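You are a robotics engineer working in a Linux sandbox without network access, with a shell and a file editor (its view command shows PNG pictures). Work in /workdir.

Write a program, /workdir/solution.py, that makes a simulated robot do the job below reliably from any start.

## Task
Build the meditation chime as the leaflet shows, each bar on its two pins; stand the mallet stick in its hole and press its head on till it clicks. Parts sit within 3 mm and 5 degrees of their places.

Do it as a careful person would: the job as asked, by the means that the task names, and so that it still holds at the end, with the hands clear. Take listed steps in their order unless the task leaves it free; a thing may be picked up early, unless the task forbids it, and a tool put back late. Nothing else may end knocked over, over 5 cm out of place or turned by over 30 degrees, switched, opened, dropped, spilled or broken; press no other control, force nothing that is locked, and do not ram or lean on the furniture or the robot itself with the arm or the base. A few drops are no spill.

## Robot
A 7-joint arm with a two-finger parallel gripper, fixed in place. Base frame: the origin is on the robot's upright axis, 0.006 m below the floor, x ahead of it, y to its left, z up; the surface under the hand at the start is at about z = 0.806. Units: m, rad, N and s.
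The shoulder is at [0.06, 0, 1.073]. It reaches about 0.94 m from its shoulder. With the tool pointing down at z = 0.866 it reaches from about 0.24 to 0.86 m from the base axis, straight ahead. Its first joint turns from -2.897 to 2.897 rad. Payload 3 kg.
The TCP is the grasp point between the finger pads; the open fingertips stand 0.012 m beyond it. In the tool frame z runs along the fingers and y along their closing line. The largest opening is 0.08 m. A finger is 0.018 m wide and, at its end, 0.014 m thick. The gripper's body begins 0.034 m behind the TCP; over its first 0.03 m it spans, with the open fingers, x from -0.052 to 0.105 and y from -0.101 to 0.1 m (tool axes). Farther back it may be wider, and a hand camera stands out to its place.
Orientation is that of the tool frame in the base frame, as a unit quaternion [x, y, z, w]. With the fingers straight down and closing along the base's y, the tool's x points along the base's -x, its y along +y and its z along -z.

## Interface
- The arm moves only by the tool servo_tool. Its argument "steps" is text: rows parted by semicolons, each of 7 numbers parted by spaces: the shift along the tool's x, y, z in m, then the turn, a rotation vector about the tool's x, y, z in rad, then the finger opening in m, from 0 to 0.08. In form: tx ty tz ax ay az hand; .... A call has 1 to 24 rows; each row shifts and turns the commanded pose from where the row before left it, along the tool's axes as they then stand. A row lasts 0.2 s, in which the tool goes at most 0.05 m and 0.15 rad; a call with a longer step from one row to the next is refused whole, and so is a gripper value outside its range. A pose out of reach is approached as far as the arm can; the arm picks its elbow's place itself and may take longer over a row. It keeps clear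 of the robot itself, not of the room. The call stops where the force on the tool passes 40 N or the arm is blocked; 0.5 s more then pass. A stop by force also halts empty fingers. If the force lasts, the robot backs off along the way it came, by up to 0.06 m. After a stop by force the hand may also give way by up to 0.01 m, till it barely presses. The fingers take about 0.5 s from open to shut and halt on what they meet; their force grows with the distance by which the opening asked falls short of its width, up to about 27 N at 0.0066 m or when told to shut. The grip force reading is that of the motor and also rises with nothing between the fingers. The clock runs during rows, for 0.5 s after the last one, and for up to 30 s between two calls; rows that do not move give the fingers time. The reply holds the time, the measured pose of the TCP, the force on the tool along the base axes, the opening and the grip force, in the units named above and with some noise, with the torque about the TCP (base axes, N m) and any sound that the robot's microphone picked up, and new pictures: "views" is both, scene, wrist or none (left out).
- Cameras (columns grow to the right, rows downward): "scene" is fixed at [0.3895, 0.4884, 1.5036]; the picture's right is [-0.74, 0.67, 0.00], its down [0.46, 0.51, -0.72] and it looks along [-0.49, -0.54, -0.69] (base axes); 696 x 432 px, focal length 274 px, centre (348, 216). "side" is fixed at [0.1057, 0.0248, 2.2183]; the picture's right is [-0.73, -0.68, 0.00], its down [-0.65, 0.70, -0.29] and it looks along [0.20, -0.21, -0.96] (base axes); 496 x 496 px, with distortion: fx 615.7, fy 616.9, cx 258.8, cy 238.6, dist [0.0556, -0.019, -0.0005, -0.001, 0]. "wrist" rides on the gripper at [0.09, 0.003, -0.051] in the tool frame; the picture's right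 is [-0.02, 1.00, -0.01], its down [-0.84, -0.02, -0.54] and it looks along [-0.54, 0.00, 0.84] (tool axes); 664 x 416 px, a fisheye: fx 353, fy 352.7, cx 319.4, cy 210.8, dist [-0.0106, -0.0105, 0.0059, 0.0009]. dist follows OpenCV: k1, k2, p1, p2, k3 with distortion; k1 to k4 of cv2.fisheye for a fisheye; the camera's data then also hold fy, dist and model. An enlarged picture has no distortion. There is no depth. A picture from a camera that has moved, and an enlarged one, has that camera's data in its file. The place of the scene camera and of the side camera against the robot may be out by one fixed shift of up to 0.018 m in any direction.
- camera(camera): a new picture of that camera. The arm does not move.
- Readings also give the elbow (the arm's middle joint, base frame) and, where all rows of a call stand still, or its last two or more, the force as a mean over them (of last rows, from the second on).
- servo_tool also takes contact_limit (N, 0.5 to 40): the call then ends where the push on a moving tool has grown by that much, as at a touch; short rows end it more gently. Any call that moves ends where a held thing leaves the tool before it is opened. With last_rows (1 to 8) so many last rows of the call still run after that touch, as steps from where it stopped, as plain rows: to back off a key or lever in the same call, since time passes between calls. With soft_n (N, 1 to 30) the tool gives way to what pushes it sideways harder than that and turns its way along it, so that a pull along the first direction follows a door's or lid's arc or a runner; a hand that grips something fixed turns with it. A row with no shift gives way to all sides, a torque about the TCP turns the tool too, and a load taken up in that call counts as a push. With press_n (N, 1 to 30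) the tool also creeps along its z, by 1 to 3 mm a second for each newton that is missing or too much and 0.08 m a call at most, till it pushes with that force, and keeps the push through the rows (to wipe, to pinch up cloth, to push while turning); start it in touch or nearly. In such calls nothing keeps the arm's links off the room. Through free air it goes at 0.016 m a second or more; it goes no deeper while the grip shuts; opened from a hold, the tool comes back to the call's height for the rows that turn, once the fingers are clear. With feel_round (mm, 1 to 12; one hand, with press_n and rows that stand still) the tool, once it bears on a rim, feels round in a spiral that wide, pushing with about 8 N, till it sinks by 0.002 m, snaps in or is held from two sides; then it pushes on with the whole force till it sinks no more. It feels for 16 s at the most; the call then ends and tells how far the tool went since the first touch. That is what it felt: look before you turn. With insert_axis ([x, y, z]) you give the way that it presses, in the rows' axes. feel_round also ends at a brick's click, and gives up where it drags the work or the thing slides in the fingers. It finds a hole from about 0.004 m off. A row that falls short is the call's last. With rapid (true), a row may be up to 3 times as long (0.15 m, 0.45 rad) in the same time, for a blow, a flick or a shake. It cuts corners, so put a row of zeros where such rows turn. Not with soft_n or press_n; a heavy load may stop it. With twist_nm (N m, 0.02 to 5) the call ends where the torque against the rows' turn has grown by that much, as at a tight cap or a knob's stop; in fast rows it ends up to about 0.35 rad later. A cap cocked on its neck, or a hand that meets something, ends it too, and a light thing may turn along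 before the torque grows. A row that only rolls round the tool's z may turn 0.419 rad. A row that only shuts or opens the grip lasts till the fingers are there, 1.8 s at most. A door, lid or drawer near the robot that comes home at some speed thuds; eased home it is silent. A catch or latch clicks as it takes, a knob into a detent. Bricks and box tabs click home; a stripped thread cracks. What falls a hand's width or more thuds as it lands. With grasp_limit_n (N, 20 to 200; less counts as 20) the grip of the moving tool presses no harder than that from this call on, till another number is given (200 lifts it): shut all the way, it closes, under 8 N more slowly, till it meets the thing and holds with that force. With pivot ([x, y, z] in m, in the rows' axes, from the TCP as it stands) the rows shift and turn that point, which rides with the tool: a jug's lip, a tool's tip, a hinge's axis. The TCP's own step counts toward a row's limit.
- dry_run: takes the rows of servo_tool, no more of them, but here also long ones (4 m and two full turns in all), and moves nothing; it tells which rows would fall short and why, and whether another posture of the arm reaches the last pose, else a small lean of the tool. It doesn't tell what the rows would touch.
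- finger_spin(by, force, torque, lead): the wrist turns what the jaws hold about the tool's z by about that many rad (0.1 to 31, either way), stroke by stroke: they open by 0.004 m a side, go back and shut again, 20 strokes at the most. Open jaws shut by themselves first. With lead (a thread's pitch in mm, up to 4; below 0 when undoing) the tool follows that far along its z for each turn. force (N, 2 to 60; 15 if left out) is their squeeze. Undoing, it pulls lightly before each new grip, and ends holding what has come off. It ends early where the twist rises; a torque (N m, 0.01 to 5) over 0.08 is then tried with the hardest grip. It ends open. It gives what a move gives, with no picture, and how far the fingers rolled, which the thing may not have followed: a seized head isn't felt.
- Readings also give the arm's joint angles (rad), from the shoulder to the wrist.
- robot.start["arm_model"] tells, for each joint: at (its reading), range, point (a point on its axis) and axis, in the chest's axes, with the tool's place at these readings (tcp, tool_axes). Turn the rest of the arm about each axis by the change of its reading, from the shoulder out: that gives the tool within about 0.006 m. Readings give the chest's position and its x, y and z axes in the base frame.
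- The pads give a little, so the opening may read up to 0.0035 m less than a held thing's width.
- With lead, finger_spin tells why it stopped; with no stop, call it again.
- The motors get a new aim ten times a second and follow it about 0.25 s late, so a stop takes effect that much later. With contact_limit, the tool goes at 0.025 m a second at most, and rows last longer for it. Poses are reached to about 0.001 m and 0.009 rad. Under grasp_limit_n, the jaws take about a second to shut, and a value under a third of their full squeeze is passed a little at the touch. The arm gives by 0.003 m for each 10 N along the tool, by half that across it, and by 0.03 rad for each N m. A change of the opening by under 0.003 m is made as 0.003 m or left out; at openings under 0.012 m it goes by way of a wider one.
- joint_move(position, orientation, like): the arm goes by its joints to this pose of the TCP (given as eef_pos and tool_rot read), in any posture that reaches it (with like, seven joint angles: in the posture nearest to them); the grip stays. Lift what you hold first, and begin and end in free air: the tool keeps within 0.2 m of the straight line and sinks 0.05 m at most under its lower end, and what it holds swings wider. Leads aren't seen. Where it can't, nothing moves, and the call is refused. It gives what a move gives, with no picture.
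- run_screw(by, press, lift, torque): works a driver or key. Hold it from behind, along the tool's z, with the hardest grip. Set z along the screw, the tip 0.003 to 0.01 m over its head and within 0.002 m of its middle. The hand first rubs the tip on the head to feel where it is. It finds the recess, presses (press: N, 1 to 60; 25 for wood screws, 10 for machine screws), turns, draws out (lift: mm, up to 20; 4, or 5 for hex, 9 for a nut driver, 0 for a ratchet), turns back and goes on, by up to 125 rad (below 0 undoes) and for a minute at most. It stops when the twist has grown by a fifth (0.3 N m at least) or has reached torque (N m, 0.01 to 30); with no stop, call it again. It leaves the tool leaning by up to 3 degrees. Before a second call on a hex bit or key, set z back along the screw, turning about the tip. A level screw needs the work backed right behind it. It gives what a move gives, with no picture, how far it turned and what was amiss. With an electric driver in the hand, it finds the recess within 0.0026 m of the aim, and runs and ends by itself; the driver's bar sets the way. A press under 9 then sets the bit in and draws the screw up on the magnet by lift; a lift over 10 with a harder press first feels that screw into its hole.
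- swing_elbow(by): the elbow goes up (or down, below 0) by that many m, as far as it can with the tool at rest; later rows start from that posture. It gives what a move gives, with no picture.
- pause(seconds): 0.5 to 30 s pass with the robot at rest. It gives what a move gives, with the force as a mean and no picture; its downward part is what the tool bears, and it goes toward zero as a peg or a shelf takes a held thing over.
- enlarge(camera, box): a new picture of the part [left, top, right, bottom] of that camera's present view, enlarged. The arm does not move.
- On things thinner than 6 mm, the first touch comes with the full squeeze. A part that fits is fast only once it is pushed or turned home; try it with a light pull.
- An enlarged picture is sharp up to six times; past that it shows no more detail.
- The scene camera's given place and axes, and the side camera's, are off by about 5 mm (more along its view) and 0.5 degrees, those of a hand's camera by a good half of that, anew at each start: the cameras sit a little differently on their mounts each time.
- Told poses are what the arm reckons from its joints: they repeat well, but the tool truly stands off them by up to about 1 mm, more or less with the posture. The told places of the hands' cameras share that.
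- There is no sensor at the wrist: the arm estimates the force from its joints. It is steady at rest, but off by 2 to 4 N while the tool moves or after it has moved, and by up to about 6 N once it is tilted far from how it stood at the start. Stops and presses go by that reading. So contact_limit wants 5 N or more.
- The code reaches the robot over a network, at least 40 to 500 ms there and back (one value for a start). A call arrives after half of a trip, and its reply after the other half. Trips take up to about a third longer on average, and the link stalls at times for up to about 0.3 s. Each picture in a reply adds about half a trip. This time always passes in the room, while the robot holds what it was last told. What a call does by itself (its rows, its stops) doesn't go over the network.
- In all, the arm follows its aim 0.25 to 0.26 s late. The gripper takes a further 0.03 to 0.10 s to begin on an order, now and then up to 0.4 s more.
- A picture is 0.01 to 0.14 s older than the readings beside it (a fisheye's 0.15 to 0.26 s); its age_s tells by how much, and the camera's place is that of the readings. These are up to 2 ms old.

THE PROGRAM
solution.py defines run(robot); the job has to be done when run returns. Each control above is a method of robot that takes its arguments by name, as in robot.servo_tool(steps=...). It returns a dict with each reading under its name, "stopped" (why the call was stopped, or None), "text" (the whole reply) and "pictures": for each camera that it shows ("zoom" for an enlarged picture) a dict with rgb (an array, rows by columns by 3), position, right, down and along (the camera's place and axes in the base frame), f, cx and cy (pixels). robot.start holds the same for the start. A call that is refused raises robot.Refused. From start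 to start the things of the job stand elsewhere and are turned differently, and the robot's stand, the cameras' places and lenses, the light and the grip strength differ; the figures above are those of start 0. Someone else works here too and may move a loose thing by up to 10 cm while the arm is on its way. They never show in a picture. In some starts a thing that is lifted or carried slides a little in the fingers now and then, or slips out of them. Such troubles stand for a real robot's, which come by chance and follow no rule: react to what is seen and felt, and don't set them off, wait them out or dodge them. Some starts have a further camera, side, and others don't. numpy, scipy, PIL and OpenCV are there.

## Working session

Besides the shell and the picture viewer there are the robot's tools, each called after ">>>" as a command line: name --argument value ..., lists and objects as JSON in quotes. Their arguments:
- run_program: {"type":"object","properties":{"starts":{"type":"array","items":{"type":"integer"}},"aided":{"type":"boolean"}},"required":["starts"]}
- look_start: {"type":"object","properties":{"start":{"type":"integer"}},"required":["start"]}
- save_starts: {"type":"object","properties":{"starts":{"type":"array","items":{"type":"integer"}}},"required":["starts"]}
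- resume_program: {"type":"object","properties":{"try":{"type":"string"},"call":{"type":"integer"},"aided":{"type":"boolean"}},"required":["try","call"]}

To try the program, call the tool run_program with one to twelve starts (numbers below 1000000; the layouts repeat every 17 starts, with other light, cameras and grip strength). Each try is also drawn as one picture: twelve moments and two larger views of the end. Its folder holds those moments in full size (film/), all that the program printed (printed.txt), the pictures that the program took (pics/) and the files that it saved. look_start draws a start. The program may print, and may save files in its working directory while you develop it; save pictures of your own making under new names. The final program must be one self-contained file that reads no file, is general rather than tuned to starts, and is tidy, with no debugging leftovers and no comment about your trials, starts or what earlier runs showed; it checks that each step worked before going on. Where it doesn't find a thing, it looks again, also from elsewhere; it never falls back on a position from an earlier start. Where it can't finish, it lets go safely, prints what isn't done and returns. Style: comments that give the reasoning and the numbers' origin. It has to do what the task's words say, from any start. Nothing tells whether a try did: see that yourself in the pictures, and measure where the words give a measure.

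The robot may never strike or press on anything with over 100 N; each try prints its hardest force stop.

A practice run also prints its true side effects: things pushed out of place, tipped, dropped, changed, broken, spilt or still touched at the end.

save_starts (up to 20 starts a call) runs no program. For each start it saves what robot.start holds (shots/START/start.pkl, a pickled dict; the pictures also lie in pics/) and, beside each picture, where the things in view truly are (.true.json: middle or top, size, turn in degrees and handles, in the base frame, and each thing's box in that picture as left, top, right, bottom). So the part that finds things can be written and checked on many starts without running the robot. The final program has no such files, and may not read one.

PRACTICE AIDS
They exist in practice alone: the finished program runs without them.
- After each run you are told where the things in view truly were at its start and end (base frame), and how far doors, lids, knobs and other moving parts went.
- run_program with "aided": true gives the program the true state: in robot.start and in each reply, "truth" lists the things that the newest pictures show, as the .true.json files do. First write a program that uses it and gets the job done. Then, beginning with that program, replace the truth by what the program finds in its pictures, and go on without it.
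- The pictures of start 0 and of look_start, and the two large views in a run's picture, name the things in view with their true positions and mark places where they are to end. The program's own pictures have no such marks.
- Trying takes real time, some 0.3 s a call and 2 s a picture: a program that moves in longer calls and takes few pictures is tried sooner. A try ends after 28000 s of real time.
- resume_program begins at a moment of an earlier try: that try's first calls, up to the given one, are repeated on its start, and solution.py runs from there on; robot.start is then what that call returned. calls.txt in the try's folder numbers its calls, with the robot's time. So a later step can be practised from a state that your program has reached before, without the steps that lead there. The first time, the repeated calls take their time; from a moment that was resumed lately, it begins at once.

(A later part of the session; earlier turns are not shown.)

```bash
cd /workdir && cat src/70_job.py src/90_run.py
```

```text
# ---------------------------------------------------------------------------
# The job
# ---------------------------------------------------------------------------

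# Where to aim, in mm along the tool's x and y, at each try to seat a part. The second try
# only measures anew. Pegs and holes catch from 1.5 mm off, and the camera knows x least.
NUDGES = ((0, 0), (0, 0), (1.8, 0), (-1.8, 0), (0, 1.5), (0, -1.5), (3.6, 0), (-3.6, 0))
# The stick catches from under 1 mm off, so at each try it is also dabbed round the aim, in the motors' 1 mm steps.
DABS = ((1, 1), (1, -1), (-1, -1), (-1, 1), (0, 2), (2, 0), (0, -2), (-2, 0), (0, 1), (1, 0), (0, -1), (-1, 0))
# Force and lean of the pushes on the head. A push fit takes 5 to 25 N; from about 28 N on, a ball creeps in a weak grip.
# The head jams if it is over 0.11 rad askew, which a ball doesn't show, so it is also rocked once round by that much.
HEAD_PUSHES = [(20, STRAIGHT), *((23, 0.11 * spin[:3, 0]) for spin in spins(8)), (30, STRAIGHT)]
MOST_STEPS = 36     # looks, picks and placings for one part, before it is given up


class Job(Bench):
    def __init__(self, robot):
        super().__init__(robot)
        self.goal = self.arm.tool   # the tool pose that the present step is after
        self.base_moved = False
        self.homes = {}             # where the parts lay at first
        self.stick_views = []       # of the stick in its hole, as long as nothing has touched it since

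    # -- where things belong --

    def seat(self, part):
        if part in self.bridges:
            first, last = np.array(DOWELS) * (1, 2 * self.bridges.index(part) - 1)
            place, yaw = (*(first + last) / 2, BRIDGE_HEIGHT), heading(last - first)
        elif part in self.bars:
            along = FIRST_PIN + PITCH * self.bars.index(part)
            place, yaw = (along, 0, BRIDGE_HEIGHT + FELT_HEIGHT + BAR_THICKNESS), np.pi / 2
        elif part is self.stick:
            place, yaw = (STICK_HOLE, 0, STICK_LENGTH - HOLE_DEPTH), 0
        else:
            # The stick can lean by 2 degrees in its hole. The head meets it where it is, but should end upright.
            stick = self.stick.pose if self.held else self.seat(self.stick)
            return stick @ pose(UP * (HEAD_FLAT - SOCKET_DEPTH) * self.mm)
        return self.base.pose @ pose(np.array(place) * self.mm, (0, 0, yaw))

    def overlap(self, part):
        """How far a part slides over its pegs or into its hole."""
        if part.turns:
            return (DOWEL_HEIGHT if part in self.bridges else PIN_HEIGHT - FELT_HEIGHT) * self.mm
        return (HOLE_DEPTH if part is self.stick else SOCKET_DEPTH) * self.mm

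    def off_seat(self, part):
        """How far the part's middle is from its place, and by what angle it is out."""
        offset = inverse(self.seat(part)) @ part.pose
        shift = carry(offset, part.centre) - part.centre
        tilt, askew = np.linalg.norm(offset[:2, 2]) * (part is not self.head), offset[1, 0] * bool(part.turns)
        return shift, np.hypot(tilt, askew)

    def on_seat(self, part, mm=3, degrees=5):
        """By default, within what the task allows."""
        shift, angle = self.off_seat(part)
        mm < 9 and note("on seat?", part.name, shift * 1000, angle * 57.3)  #dev
        return np.linalg.norm(shift) < mm * MM and angle < np.radians(degrees)

    # -- measuring --

    def confirm(self, part, views, **options):
        """Refine a loose part's pose; the newest view mustn't show that it is gone."""
        seen = self.refit(part, views, **options)
        if min(seen, support([part], views[-1:], self.others(part), if_hidden=1.0)) < SEEN:
            self.lose(part)
            raise Setback(f"the {part.name} isn't where it was")

    def measure_neighbours(self, part, views):
        """Seen from afar, their heights can be 10 mm off, which is too rough for a finger to pass by."""
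        for other in self.others(part, self.stick, self.head, *self.built):
            before = other.pose
            if other.distance(part.middle[None])[0] < 50 * MM and self.refit(other, views, FROM_AFAR, reach=5) < 0.8:
                other.pose = before

    def confirm_chime(self, views):
        before = self.base.pose
        self.fit_chime(views)
        seen = support(self.built, views[-1:], self.others(*self.built), if_hidden=1.0)
        note("chime", seen, difference(before, self.base.pose) * 1000, truth_error(self.base))  #dev
        # One pin's pitch off, 0.55 of the outline still fits. In the later, closer views the load shades much of it.
        if seen < (0.7 if len(views) == 1 else 0.5):
            place_parts(self.built, before)
            self.base_moved = True
            raise Setback("the base isn't where it was")

    def measure_load(self, view):
        """Find where the held part sits in the fingers, in which it may have slid or turned."""
        part, tool = self.held, self.arm.tool
        slack = (3, 1, 2, 20, 50, 10) if part.turns else (0.3, 0.3, 3, 30, 30, 1)
        if part is self.stick:
            # Seen nearly end-on, its slide looks like a tilt. The pads' groove lets it slide far more easily.
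            slid = [part.pose @ pose(-UP * down * MM) for down in (5, 10, 15)]
            seen = self.refit(part, [view], (0.3, 0.3, 10, 2, 2, 1), starts=slid)
        else:
            seen = self.refit(part, [view], slack)
        if seen < 0.8:
            part.pose = tool @ self.in_hand
            turns = [0] if part is self.head else both_ways(0.1, 0.25)
            slides = itertools.product(turns, (0, 5 * MM), [0] if part is self.stick else both_ways(5 * MM))
            starts = [tool @ pose((x, 0, z), (0, turn, 0)) @ self.in_hand for turn, z, x in slides][1:]
            starts += [part.turned((roll, 0, 0)) for roll in (0.4, -0.4, np.pi / 2) if part in self.bars]
            seen = self.refit(part, [view], slack, reach=5, starts=starts)
        if seen > SEEN:
            self.in_hand = inverse(tool) @ part.pose
        part.pose = tool @ self.in_hand
        note("in hand", self.in_hand[:3, 3] * 1000, self.in_hand[:3, 2] * 1000)  #dev
        return seen > SEEN

    # -- picking up --

    def grasps(self, part):
        def reaches_seat(hold):
            return any(self.arm.spare_reach(self.seat(part) @ spin @ hold) > 10 * MM for spin in spins(part.turns or 4))

        ways = {"bridge": bridge_grasps, "stick": stick_grasps, "head": head_grasps}.get(part.name, bar_grasps)
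        return (grasp for grasp in ways(part, self.mm) if not is_placeable(part, grasp.hold) or reaches_seat(grasp.hold))

    def pick(self, part):
        """Take the part and lift it, or only make room for that."""
        self.arm.opening = WIDE
        views = []
        if not part.turns or self.lost_at[part]:
            views = self.views_round(part)
            self.confirm(part, views, slack=ANYHOW if self.lost_at[part] else AS_IT_LAY, reach=5, starts=self.leanings(part))
        grasp, _ = Planner(self, part).plan(self.grasps(part))
        self.goal = part.pose @ grasp.hold
        self.travel(self.arm.drawn_in(withdrawn(self.goal, 0.1)))
        views.append(self.camera.view())
        self.confirm(part, views, reach=5)
        self.measure_neighbours(part, views)
        if part is self.head:
            way, evidence = socket_way(part, views, self.others(part), self.mm)
            # A ball tipped just past its flat's edge gives about 0.06; till it has been handled, that isn't likely.
            part.pose = pointing(part.place, -way if evidence > (0.04 if part in self.homes else 0.12) else UP)

        grasp, slide = Planner(self, part).plan(self.grasps(part))
        if slide:
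            self.slide(*slide)
            part.pose = pose(slide.way) @ part.pose
            return
        self.goal, self.arm.opening = part.pose @ grasp.hold, grasp.opening
        skin = part.skin()
        top = skin[np.linalg.norm(skin[:, :2] - self.goal[:2, 3], axis=1) < 0.03, 2].max()
        depth = top - carry(self.goal, fingertips(grasp.opening))[:, 2].min()
        self.travel(self.arm.drawn_in(withdrawn(self.goal, 0.08)))
        if not self.move(withdrawn(self.goal, depth + 10 * MM), step=0.005, contact_limit=TOUCH):
            raise Blocked("something is in the hand's way")
        views.append(self.camera.view())
        self.confirm(part, views)
        self.goal = part.pose @ grasp.hold
        self.feel_down(withdrawn(self.goal, depth + 5 * MM))
        self.take(part, grasp)
        # The head may lie close under the end of a bar; the stick has to leave its holder straight.
        way_out = [withdrawn(self.arm.aim, up) if part is self.head else raised(self.arm.aim, up) for up in (0.02, 0.035)]
        self.move(*map(self.arm.drawn_in, way_out), step=0.01)
        # Only resting on its flat is the head known to be square enough for the stick.
        if part is self.head and part.pose[2, 2] < 0.99:
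            self.lay_down()

    def feel_down(self, hover):
        """Go from the hover to the goal; the tips may meet what the part lies on a little early."""
        if self.arm.settle(hover):
            self.arm.shift((self.goal - hover)[:3, 3], step=CREEP, contact_limit=TOUCH)
        note("at grasp", difference(self.goal, self.arm.tool) * 1000, self.arm.force, self.arm.gap * 1000)  #dev
        if np.linalg.norm((self.goal - self.arm.tool)[:3, 3]) > 4 * MM:
            raise Blocked("something is in the hand's way")

    def take(self, part, grasp):
        self.arm.grip(0)
        note("gripped", self.arm.gap * 1000, grasp.width * 1000, self.arm.reply["finger_force"], self.arm.force)  #dev
        if not -4 * MM < self.arm.gap - grasp.width < 3 * MM:
            self.arm.grip(grasp.opening)
            raise Blocked(f"the fingers missed the {part.name}")
        self.homes.setdefault(part, levelled(part.pose, part.bottom))
        self.held, self.in_hand = part, self.squared_up(part)

    def squared_up(self, part):
        """Its pose in the fingers: the closing pads centre a part and turn it parallel to themselves."""
        in_hand = inverse(self.arm.tool) @ part.pose
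        axes, closing, grooves = in_hand[:3, :3], np.array([0, 1, 0]), UP * 4 * MM
        if part.turns:
            side = axes[:, abs(axes[1]).argmax()]
            turn = np.cross(side * np.sign(side[1]), closing)
        else:
            turn = np.cross(closing, axes[:, 2]) * axes[1, 2] * (part is self.stick)
        in_hand = pose(grooves, turn) @ pose(-grooves) @ in_hand
        return pose(-carry(in_hand, part.centre) * closing) @ in_hand

    def slide(self, touch, way, force=6):
        """Set the shut fingertips on a part and draw it along under them."""
        self.goal, self.arm.opening = touch, 0
        self.travel(raised(touch, 0.03))
        touched = not self.move(raised(touch, -8 * MM), step=CREEP, contact_limit=TOUCH)
        note("touch", touched, (self.arm.tool - touch)[:3, 3] * 1000, way * 1000)  #dev
        if self.arm.tool[2, 3] > touch[2, 3] + 7 * MM:
            raise Blocked("something is in the hand's way")
        if not touched or force > TOUCH:
            self.arm.press(touch[:3, 2], [(force, STRAIGHT)])
        self.arm.shift(way, step=0.002, press_n=min(force, TOUCH))
        self.arm.shift(UP * 0.03)
        self.arm.opening = WIDE
        self.move(self.arm.drawn_in(raised(self.arm.aim, 0.07)))

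    # -- putting down --

    def release_height(self, part, opening):
        """A finger doesn't fit between two seated bars, so a bar slides down its pins from there."""
        if part not in self.bars or not set(self.built) & set(self.bars):
            return 0.0
        return 2 * MM - carry(inverse(self.in_hand), fingertips(opening))[:, 2].min()

    def place(self, part):
        """Lower the held part onto its seat and let go; False if it won't go on as it is held."""
        planner, overlap, views = Planner(self, part), self.overlap(part), []
        opening = self.arm.gap + (5 if part.turns else 16) * MM

        def tool_for(height, spin):
            return self.seat(part) @ pose(UP * height) @ spin @ inverse(self.in_hand)

        def cost(spin):
            # A bar has to be on its pins, past their points, before the fingers open.
            above = self.release_height(part, opening)
            if above > overlap - 2 * MM or not is_placeable(part, inverse(self.in_hand)):
                return np.inf
            return planner.cost(tool_for(above + MM, spin), opening)

        def look():
            views[1:] = [self.camera.view()]
            measured = self.measure_load(views[-1])
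            self.confirm_chime(views)
            if part is self.head:
                self.refit(self.stick, self.stick_views + views)
            return measured

        spin = min(spins(part.turns or 12), key=cost)
        note("place cost", cost(spin))  #dev
        if cost(spin) > HOPELESS:
            return False
        if part is self.head and not self.stick_views:
            self.stick_views = self.views_round(self.stick)
            self.refit(self.stick, self.stick_views, reach=5)
        self.goal = tool_for(0, spin)
        self.travel(self.arm.drawn_in(pose(self.first_look(part)) @ tool_for(overlap, spin)))
        if not look():
            return False
        # The socket catches from 2 mm off. If the stick misses it, the head is tipped and has to be set on its flat again.
        for nudge in NUDGES[:1] if part is self.head else NUDGES:
            self.move(tool_for(overlap + 0.025, spin), tool_for(overlap + 0.008, spin), step=0.02)
            self.arm.correct_aim()
            if not look() or cost(spin) > HOPELESS:
                return False
            nudge = pose(turn=(0, 0, heading(self.arm.tool[:3, 1]) + np.pi / 2))[:3, :2] @ nudge * MM
            hover = pose(nudge) @ tool_for(overlap + 0.004, spin)
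            if self.arm.settle(hover):
                above = self.release_height(part, opening)
                self.lower(part, overlap + 0.004 - above)
                if part is self.stick:
                    self.find_hole(part, hover)
                if self.press_on(part) if part is self.head else look() and self.is_on(part, above):
                    self.let_go(opening)
                    part.pose = self.seat(part)
                    return True
            self.move(raised(self.arm.aim, overlap), step=0.01)
        return False

    def first_look(self, part):
        """Where the load waits, from over its seat, so that it doesn't hide the pegs."""
        if part in self.bridges:
            return (self.base.place - self.seat(part)[:3, 3]) * (1, 1, 0) + UP * 0.07
        if part in self.bars:
            return UP * 0.035 - 0.025 * self.base.pose[:3, 0]
        return UP * 0.05

    def lower(self, part, distance):
        down = -self.seat(part)[:3, 2]
        # What can be set right down is lowered till it touches.
        farther = 12 * MM if not part.turns else 2 * MM if distance > self.overlap(part) else 0
        if part is self.head:
            self.arm.heard_click, self.stick_views = False, []
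        self.move(pose(down * (distance + farther)) @ self.arm.aim, step=CREEP, contact_limit=TOUCH)
        note("lowered", self.off_seat(part)[0] * 1000, self.arm.force)  #dev

    def find_hole(self, stick, hover):
        """As long as the stick is stopped by the rim, lift it and lower it again a little aside."""
        depth = self.overlap(stick)
        for x, y in DABS:
            height = self.off_seat(stick)[0][2] - depth
            if height < -7 * MM:
                return
            if abs(height) > 2 * MM:
                return self.correct_foot(stick, height)
            self.move(raised(self.arm.aim, 0.003))
            self.arm.settle(pose((x * MM, y * MM, 0)) @ hover)
            self.lower(stick, depth + 0.004)

    def correct_foot(self, stick, height):
        """The foot met the base where it was thought that high: it lies farther along the camera's sight."""
        foot = carry(stick.pose, -UP * STICK_LENGTH * self.mm)
        sight = foot - (self.arm.tool @ self.camera.mount)[:3, 3]
        shift, lever = sight * height / -sight[2], foot - self.arm.tool[:3, 3]
        stick.pose = pose(foot + shift, np.cross(lever, shift) / (lever @ lever)) @ pose(-foot) @ stick.pose
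        self.in_hand = inverse(self.arm.tool) @ stick.pose
        note("foot corrected", height * 1000, self.in_hand[:3, 3] * 1000, self.in_hand[:3, 2] * 1000)  #dev

    def press_on(self, head):
        """Press the head on till it clicks, and stand the mallet upright; False if the stick has missed the socket."""
        def in_socket():
            # Beside the socket, the stick keeps the head 11 mm high. Past its place, only the fingers slide on.
            head.pose = self.arm.tool @ self.in_hand
            note("head press", round(self.arm.force[2]), self.off_seat(head)[0] * 1000)  #dev
            return -5.5 * MM < self.off_seat(head)[0][2] < 8 * MM

        down = -self.stick.pose[:3, 2]
        self.arm.press(down, [(12, STRAIGHT)])      # only to let the stick's end find the socket
        entered = in_socket() or self.arm.heard_click
        if entered:
            self.arm.press(down, HEAD_PUSHES, lambda: not in_socket() or self.arm.heard_click)
        if self.arm.heard_click:
            self.move(pose((self.seat(self.stick)[:3, 3] - head.place) * (1, 1, 0)) @ self.arm.aim, step=0.002)
        return entered

    def is_on(self, part, above):
        """Whether the held part has gone over its pegs or into its hole, rather than onto their ends or rim."""
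        shift, angle = self.off_seat(part)
        note("is on?", shift * 1000, above * 1000, angle * 57.3)  #dev
        if part.turns:
            # Caught on the point of one pin, a bar is at least 3 degrees out.
            return np.linalg.norm(shift - UP * above) < 2.5 * MM and abs(part.pose[2, 0]) < np.radians(2)
        return shift[2] < 9.5 * MM and np.linalg.norm(shift[:2]) < 6 * MM and angle < np.radians(8)

    def let_go(self, opening):
        self.held = None
        self.arm.grip(opening)
        at = self.arm.aim
        self.move(withdrawn(at, 0.02), withdrawn(at, 0.035), step=0.015)
        self.arm.opening = WIDE
        self.move(self.arm.drawn_in(withdrawn(at, 0.1)))

    def settings(self, part, planner):
        """Ways to set the load on the empty base or else where the bridges lay; the more upright, the cheaper."""
        homes = [self.base.pose]
        if len(self.built) > 1:
            one, other = (self.homes[bridge] for bridge in self.bridges)
            homes = [pose((other - one)[:3, 3] / 2) @ one @ pose((along, 0, 0)) for along in both_ways(0.04)]
        # What the hand doesn't lean, the part does; a long one may only roll.
        fingers = unit(self.in_hand[2, :3] * (not part.turns, 1, 1))
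        axis, askew = unit(np.cross(fingers, UP)), np.arccos(-fingers[2])
        leans = np.unique(np.minimum(askew, (0, 0.2, 0.3, 0.4, 0.45, 0.5, 0.6, 0.8)))
        for home, spin, lean in itertools.product(homes, spins(2 if part in self.bridges else 8), leans):
            part.pose = home @ spin @ pose(turn=axis * (lean - askew))
            part.pose = pose(home[:3, 3] - (*part.middle[:2], part.bottom)) @ part.pose
            if part in self.bridges and part.pose[2, 2] < 0.75:
                # It will fall back on its side, so what counts is the room to take it by its pins.
                yield 100 * lean + planner.best_grasp(part.pose, self.grasps(part), 2 * HOPELESS)[0], part.pose
            else:
                # A bar on its edge falls flat only from a lean of atan(8 / 20) on.
                yield -100 * lean + HOPELESS * (part in self.bars and abs(part.pose[2, 2]) < 0.42), part.pose

    def layings(self, stick, planner):
        """Ways to lay the stick across the rails as a bar lay; the easier it is taken again, the cheaper."""
        for bar, spin in itertools.product(self.bars, spins(2)):
            level = pose(UP * SHAFT_RADIUS * self.mm, (0, np.pi / 2, 0))
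            rolled = pose(-stick.centre, (0, 0, -heading(self.in_hand[2])))
            stick.pose = self.homes[bar] @ spin @ level @ rolled
            yield planner.best_grasp(stick.pose, self.grasps(stick), HOPELESS)[0], stick.pose

    def lay_down(self):
        part, opening = self.held, self.arm.gap + 16 * MM
        planner, hold = Planner(self, part), inverse(self.in_hand)
        options = [(cost + planner.cost(at @ hold, opening) + 3 * planner.rubbing(at), at @ hold)
                   for cost, at in (self.layings if part is self.stick else self.settings)(part, planner)]
        self.goal = min(options, key=lambda option: option[0])[1]
        note("lay down", min(o[0] for o in options), (self.goal @ self.in_hand)[2, :3] * 10)  #dev
        self.travel(raised(self.goal, 0.025))
        self.move(raised(self.goal, -MM), step=CREEP, contact_limit=TOUCH)
        self.let_go(opening)

    # -- checking --

    def is_seated(self, part, views):
        """Judge by these views or, if they leave doubt, by closer ones from two sides."""
        expected = part.pose
        if part.turns and self.refit(part, views) > 0.85 and self.on_seat(part):
            return True
        part.pose = expected
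        views = self.views_round(part)
        if part is self.stick:
            self.stick_views = views
        # A bar or a bridge that leans hangs on one of its pegs.
        leaning = [raised(at, self.overlap(part) / 2 * bool(part.turns)) for at in self.leanings(part)[:8]]
        self.confirm(part, views, slack=(5, 5, 8, 50, 50, 50), reach=5,
                     starts=[raised(expected, self.overlap(part)), *leaning])
        # Till its head is pressed on, the stick may lean and sit high in its hole.
        return self.on_seat(part, mm=6 if part is self.stick else 3)

    def looks_right(self, part, views):
        """From afar, a bar's free fit errs too much. Tied to its seat, it fits by 0.9, or by 0.8 at most if 4 mm off."""
        if part in self.bars:
            part.pose = self.seat(part)
            return self.refit(part, views, ON_ITS_PINS, reach=1.5) > 0.87
        return self.refit(part, views) > SEEN and self.on_seat(part)

    def push_home(self, part):
        """Ease a part down and over to its place with the shut fingertips; a loose head wants a firm push."""
        planner = Planner(self, part)
        yaws = heading(part.pose[:3, 0]) + np.arange(0, 6, np.pi if part.turns else np.pi / 4)
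        touch = min((by_fingertips(part.top, yaw) for yaw in yaws), key=lambda tool: planner.cost(tool, 0))
        way = self.seat(part)[:3, 3] - part.place
        self.slide(touch, way * (1, 1, 0), FIRM if part is self.head and way[2] < -2 * MM else 10)
        part.pose = self.seat(part)

    def press_anew(self, head):
        """Set the head square where it sits and press it on. Lifted off, it would take the stick along."""
        views = self.views_round(head)
        for part in (head, self.stick):
            self.refit(part, views, reach=5)
        # It tips about the mouth of its socket, which puts its centre off the stick's axis.
        aside = carry(inverse(self.stick.pose), head.place)[:2] / (HEAD_FLAT * self.mm)
        axis = self.stick.pose[:3, :3] @ unit(np.r_[aside, np.sqrt(max(1 - aside @ aside, 0.5))])
        note("askew", np.degrees(np.arccos(axis @ self.stick.pose[:3, 2])))  #dev
        if self.arm.heard_click or np.linalg.norm(aside) < 0.07:
            return self.push_home(head)
        head.pose = pointing(head.place, axis)
        grasp, _ = Planner(self, head).plan(self.grasps(head))
        self.goal, self.arm.opening = head.pose @ grasp.hold, grasp.opening
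        self.travel(withdrawn(self.goal, 0.05))
        self.feel_down(withdrawn(self.goal, 0.03))
        self.take(head, grasp)
        mouth = head.place - axis * HEAD_FLAT * self.mm
        righting = pointing(mouth, self.stick.pose[:3, 2]) @ inverse(pointing(mouth, axis))
        self.move(righting @ self.arm.aim, step=MM, contact_limit=TOUCH)
        self.press_on(head)
        self.let_go(grasp.opening)
        head.pose = self.seat(head)

    # -- the whole --

    def add_to_chime(self, part):
        """The dowels place a bridge, and the felts level a bar, more exactly than the camera measures."""
        if part in self.bridges:
            part.pose = self.seat(part)
        elif part in self.bars:
            part.pose = self.seat(part) @ levelled(inverse(self.seat(part)) @ part.pose, 0)
        self.built.append(part)

    def install(self, part):
        """Work on one part, whatever happens to it on the way, till it is seen on its seat."""
        note("=====", part.name)  #dev
        remedies = itertools.cycle({self.stick: [self.pick], self.head: [self.press_anew]}.get(part, [self.push_home, self.pick]))
        for _ in range(MOST_STEPS):
            try:
                if self.base_moved:
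                    self.seek_base()
                    self.base_moved, self.stick_views = False, []
                if part.pose is None:
                    self.seek(part)
                if self.held and not self.place(part):
                    self.lay_down()
                    self.seek_base()
                if not self.on_seat(part, mm=20, degrees=15):
                    self.pick(part)
                elif self.is_seated(part, [self.camera.view()]):
                    return self.add_to_chime(part)
                else:
                    next(remedies)(part)
            except (Setback, self.arm.robot.Refused) as setback:
                note("SETBACK", setback)  #dev
                if isinstance(setback, (Blocked, self.arm.robot.Refused)):
                    self.snags.append(self.goal)
                self.arm.move(self.arm.drawn_in(raised(self.arm.aim, 0.04)), step=0.015)
        raise Failure(f"the {part.name} couldn't be fitted")

    def review(self, parts):
        """Look the chime over from two sides, and see again to any of these parts that doesn't sit right."""
        note("===== review")  #dev
        views = [self.camera.view() for turn in (-1.2, 1.2) if self.stand_over(self.base.place, 0.28, turn, 0)]
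        self.fit_chime(views)
        doubtful = [part for part in parts if not self.looks_right(part, views)]
        self.base_moved = len(doubtful) > len(parts) / 2
        for part in doubtful:
            self.built.remove(part)
            self.install(part)

    def build(self):
        self.survey()
        self.bridges.sort(key=lambda bridge: np.inf if bridge.pose is None else np.linalg.norm(bridge.place - self.base.place))
        for part in (*self.bridges, *self.bars, self.stick, self.head):
            self.install(part)
        self.review([*self.bars, self.head])

    def withdraw(self):
        """Set down whatever is still held, and take the open hand well clear."""
        with contextlib.suppress(Setback, self.arm.robot.Refused):
            if self.held:
                self.lay_down()
        with contextlib.suppress(Setback, self.arm.robot.Refused):
            self.arm.opening = 0 if self.held else WIDE
            height = max(0, self.level + 0.33 - self.arm.aim[2, 3])
            self.move(self.arm.drawn_in(raised(self.arm.aim, height)))


def run(robot):
    job = Job(robot)
    try:
        job.build()
        print("The chime is built, and the mallet stands in its hole with its head on.")
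    except (Failure, robot.Refused) as failure:
        missing = [part.name for part in job.parts if part not in job.built]
        print(f"Stopped: {failure}. Not in place: {', '.join(missing) or 'nothing, but the last check is missing'}.")
    finally:
        job.withdraw()
```

```bash
cd /workdir && ./P 064_start402 104 131 | cut -c1-200 | grep -v "travel at" | head -70
```

```text
p104 refit stick 0.95 [-0.0 -0.1 -0.3 1.8 -3.5 3.4] 
p104 on seat? stick [0.2 0.0 -0.3] 0.22
p104 ===== head
p104 off aim [0.2 2.1 0.5 -3.5 -4.0 -2.2]
p105 off aim [-0.1 -0.2 -1.8 -1.6 6.1 1.2]
p107 refit head 1.00 [-0.2 -0.3 -0.6 0.0 -0.0 -0.0] 
p107 plan 79.11 19.00 [-3.8 -2.3 5.3] [-2.9 27.3 -50.3] -21.85 43.93
p107 felt down 5
p108 refit head 1.00 [-0.1 -0.1 -0.0 0.0 -0.0 -0.0] 
p108 socket 0.00 83.46
p108 plan 86.77 19.00 [-3.7 -2.4 5.3] [-3.6 27.2 -50.3] -20.43 43.93
p108 felt down 6
p109 refit head 1.00 [0.0 0.0 0.3 0.0 -0.0 -0.0] 
p109 move ended row 12: touch [-2.4 0.4 -16.2 4.5 0.5 7.1] [-1.6 -1.7 1.4]
p109 at grasp [-2.1 0.4 -15.8 4.5 0.5 7.1] [-1.6 -1.7 1.4] 44.00
p109 SETBACK something is in the hand's way
p112 refit head 1.00 [0.1 -0.2 -0.3 0.0 -0.0 -0.0] 
p112 plan 84.72 19.00 [-3.8 -2.2 5.3] [-2.3 27.4 -50.3] -23.13 43.93
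p112 felt down 5
p113 refit head 1.00 [-0.2 0.0 0.2 0.0 -0.0 -0.0] 
p113 socket 0.00 83.46
p113 plan 97.20 19.00 [-3.7 -2.4 5.3] [-3.6 27.2 -50.3] -20.43 43.93
p113 felt down 6
p114 refit head 1.00 [-0.0 -0.0 0.1 0.0 -0.0 -0.0] 
p114 move ended row 13: touch [-2.5 0.4 -15.6 6.9 0.5 -0.9] [-0.3 -2.4 0.7]
p114 at grasp [-2.0 0.4 -14.7 4.1 0.5 -6.0] [-0.3 -2.4 0.7] 44.00
p114 SETBACK something is in the hand's way
p117 refit head 1.00 [0.2 0.4 -0.2 0.0 -0.0 -0.0] 
p117 plan 116.39 18.00 [-1.9 -2.0 5.3] [-1.0 27.5 -50.3] -25.75 39.93
p117 felt down 5
p118 refit head 1.00 [0.1 -0.2 -0.1 0.0 -0.0 -0.0] 
p118 socket 0.00 83.46
p118 plan 115.17 19.00 [-3.7 -2.4 5.3] [-3.6 27.2 -50.3] -20.41 43.93
p118 felt down 6
p119 refit head 1.00 [-0.2 0.0 0.1 0.0 -0.0 -0.0] 
p119 move ended row 17: touch [-1.6 0.5 -11.0 13.1 -5.2 4.7] [0.2 -1.4 0.8]
p119 at grasp [-1.6 0.5 -11.0 13.1 -5.2 4.7] [0.2 -1.4 0.8] 44.00
p119 SETBACK something is in the hand's way
p122 refit head 1.00 [0.2 0.1 -0.2 0.0 -0.0 -0.0] 
p122 plan 118.23 19.00 [-3.8 -2.3 5.3] [-2.9 27.3 -50.3] -21.76 43.93
p122 felt down 5
p123 refit head 0.99 [-0.2 -0.1 0.0 0.0 -0.0 -0.0] 
p123 socket 0.00 83.46
p123 plan 124.33 19.00 [-3.7 -2.4 5.3] [-3.6 27.2 -50.3] -20.42 43.93
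p123 felt down 6
p124 refit head 1.00 [-0.1 0.0 0.1 0.0 -0.0 -0.0] 
p124 move ended row 18: touch [-0.3 1.3 -8.9 4.2 -1.3 7.0] [0.3 -1.0 1.2]
p124 at grasp [-1.2 1.1 -8.4 2.2 -1.3 3.2] [0.3 -1.0 1.2] 44.00
p124 SETBACK something is in the hand's way
p125 off aim [1.5 1.7 -0.2 4.8 -1.4 5.6]
p127 refit head 0.99 [0.3 0.1 0.1 0.0 -0.0 -0.0] 
p127 plan 141.05 19.00 [-3.7 -2.5 5.3] [-3.9 27.2 -50.3] -19.75 43.93
p127 felt down 3
p128 refit head 0.99 [-0.1 -0.1 0.0 0.0 -0.0 -0.0] 
p128 socket 0.00 83.46
p128 plan 135.89 19.00 [-3.7 -2.4 5.3] [-3.6 27.2 -50.3] -20.42 43.93
p128 felt down 6
p129 refit head 1.00 [-0.3 -0.0 0.1 0.0 -0.0 -0.0] 
p129 at grasp [0.5 0.9 -0.5 -1.0 0.5 -3.1] [0.0 -0.1 1.7] 44.00
p129 gripped 26.40 27.93 34.10 [0.6 0.0 1.7]
p129 place cost 0.05
p129 felt down 1
p130 refit head 0.86 [-0.1 -0.0 1.6 0.0 -0.0 -0.0] 
p130 in hand [-0.2 0.1 5.0] [-480.6 1.0 -876.9]
p130 chime 0.93 [0.1 0.3 -0.4 0.3 -0.9 -1.2] 
p130 refit stick 0.98 [-0.2 -0.1 0.3 -0.4 1.6 1.0] 
p131 refit head 0.90 [-0.0 -0.0 0.3 0.0 -0.0 -0.0] 
p131 in hand [-0.4 0.2 4.8] [-480.6 1.0 -876.9]
p131 chime 0.94 [-0.2 -0.0 0.3 -0.7 0.3 0.6] 
p131 refit stick 0.97 [-0.1 -0.1 -0.1 0.8 -0.2 -8.4] 
```

View /workdir/runs/064_start402/film.png

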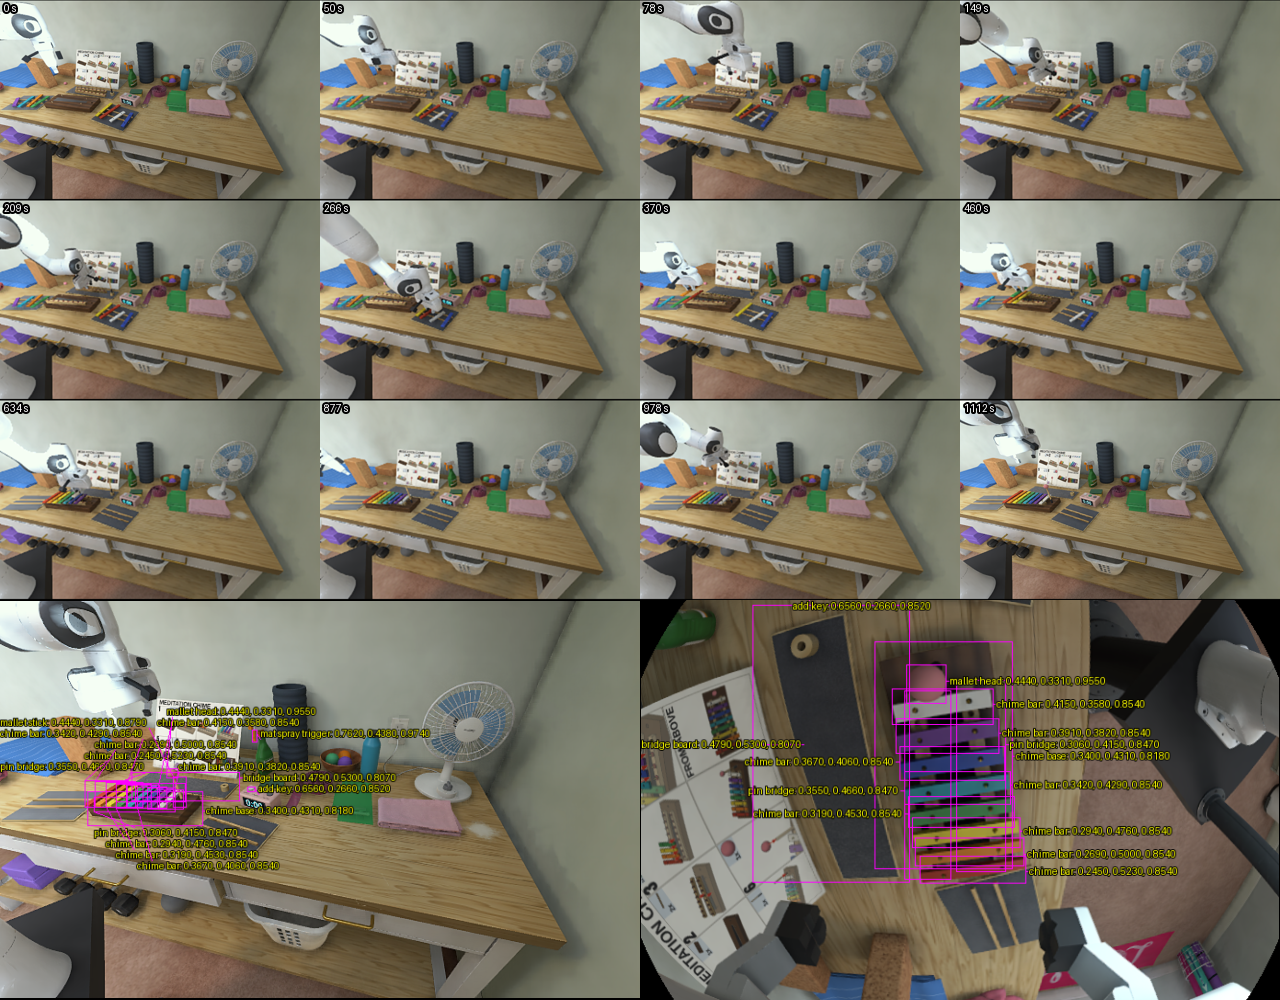

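```bash
cd /workdir; cat runs/064_start402/printed.txt | tail -5 | cut -c1-300; ls runs/064_start402/film | head -20
```

```text
The chime is built, and the mallet stands in its hole with its head on.
00_0s.png
01_50s.png
02_78s.png
03_149s.png
04_209s.png
05_266s.png
06_370s.png
07_460s.png
08_634s.png
09_877s.png
10_978s.png
11_1112s.png
```

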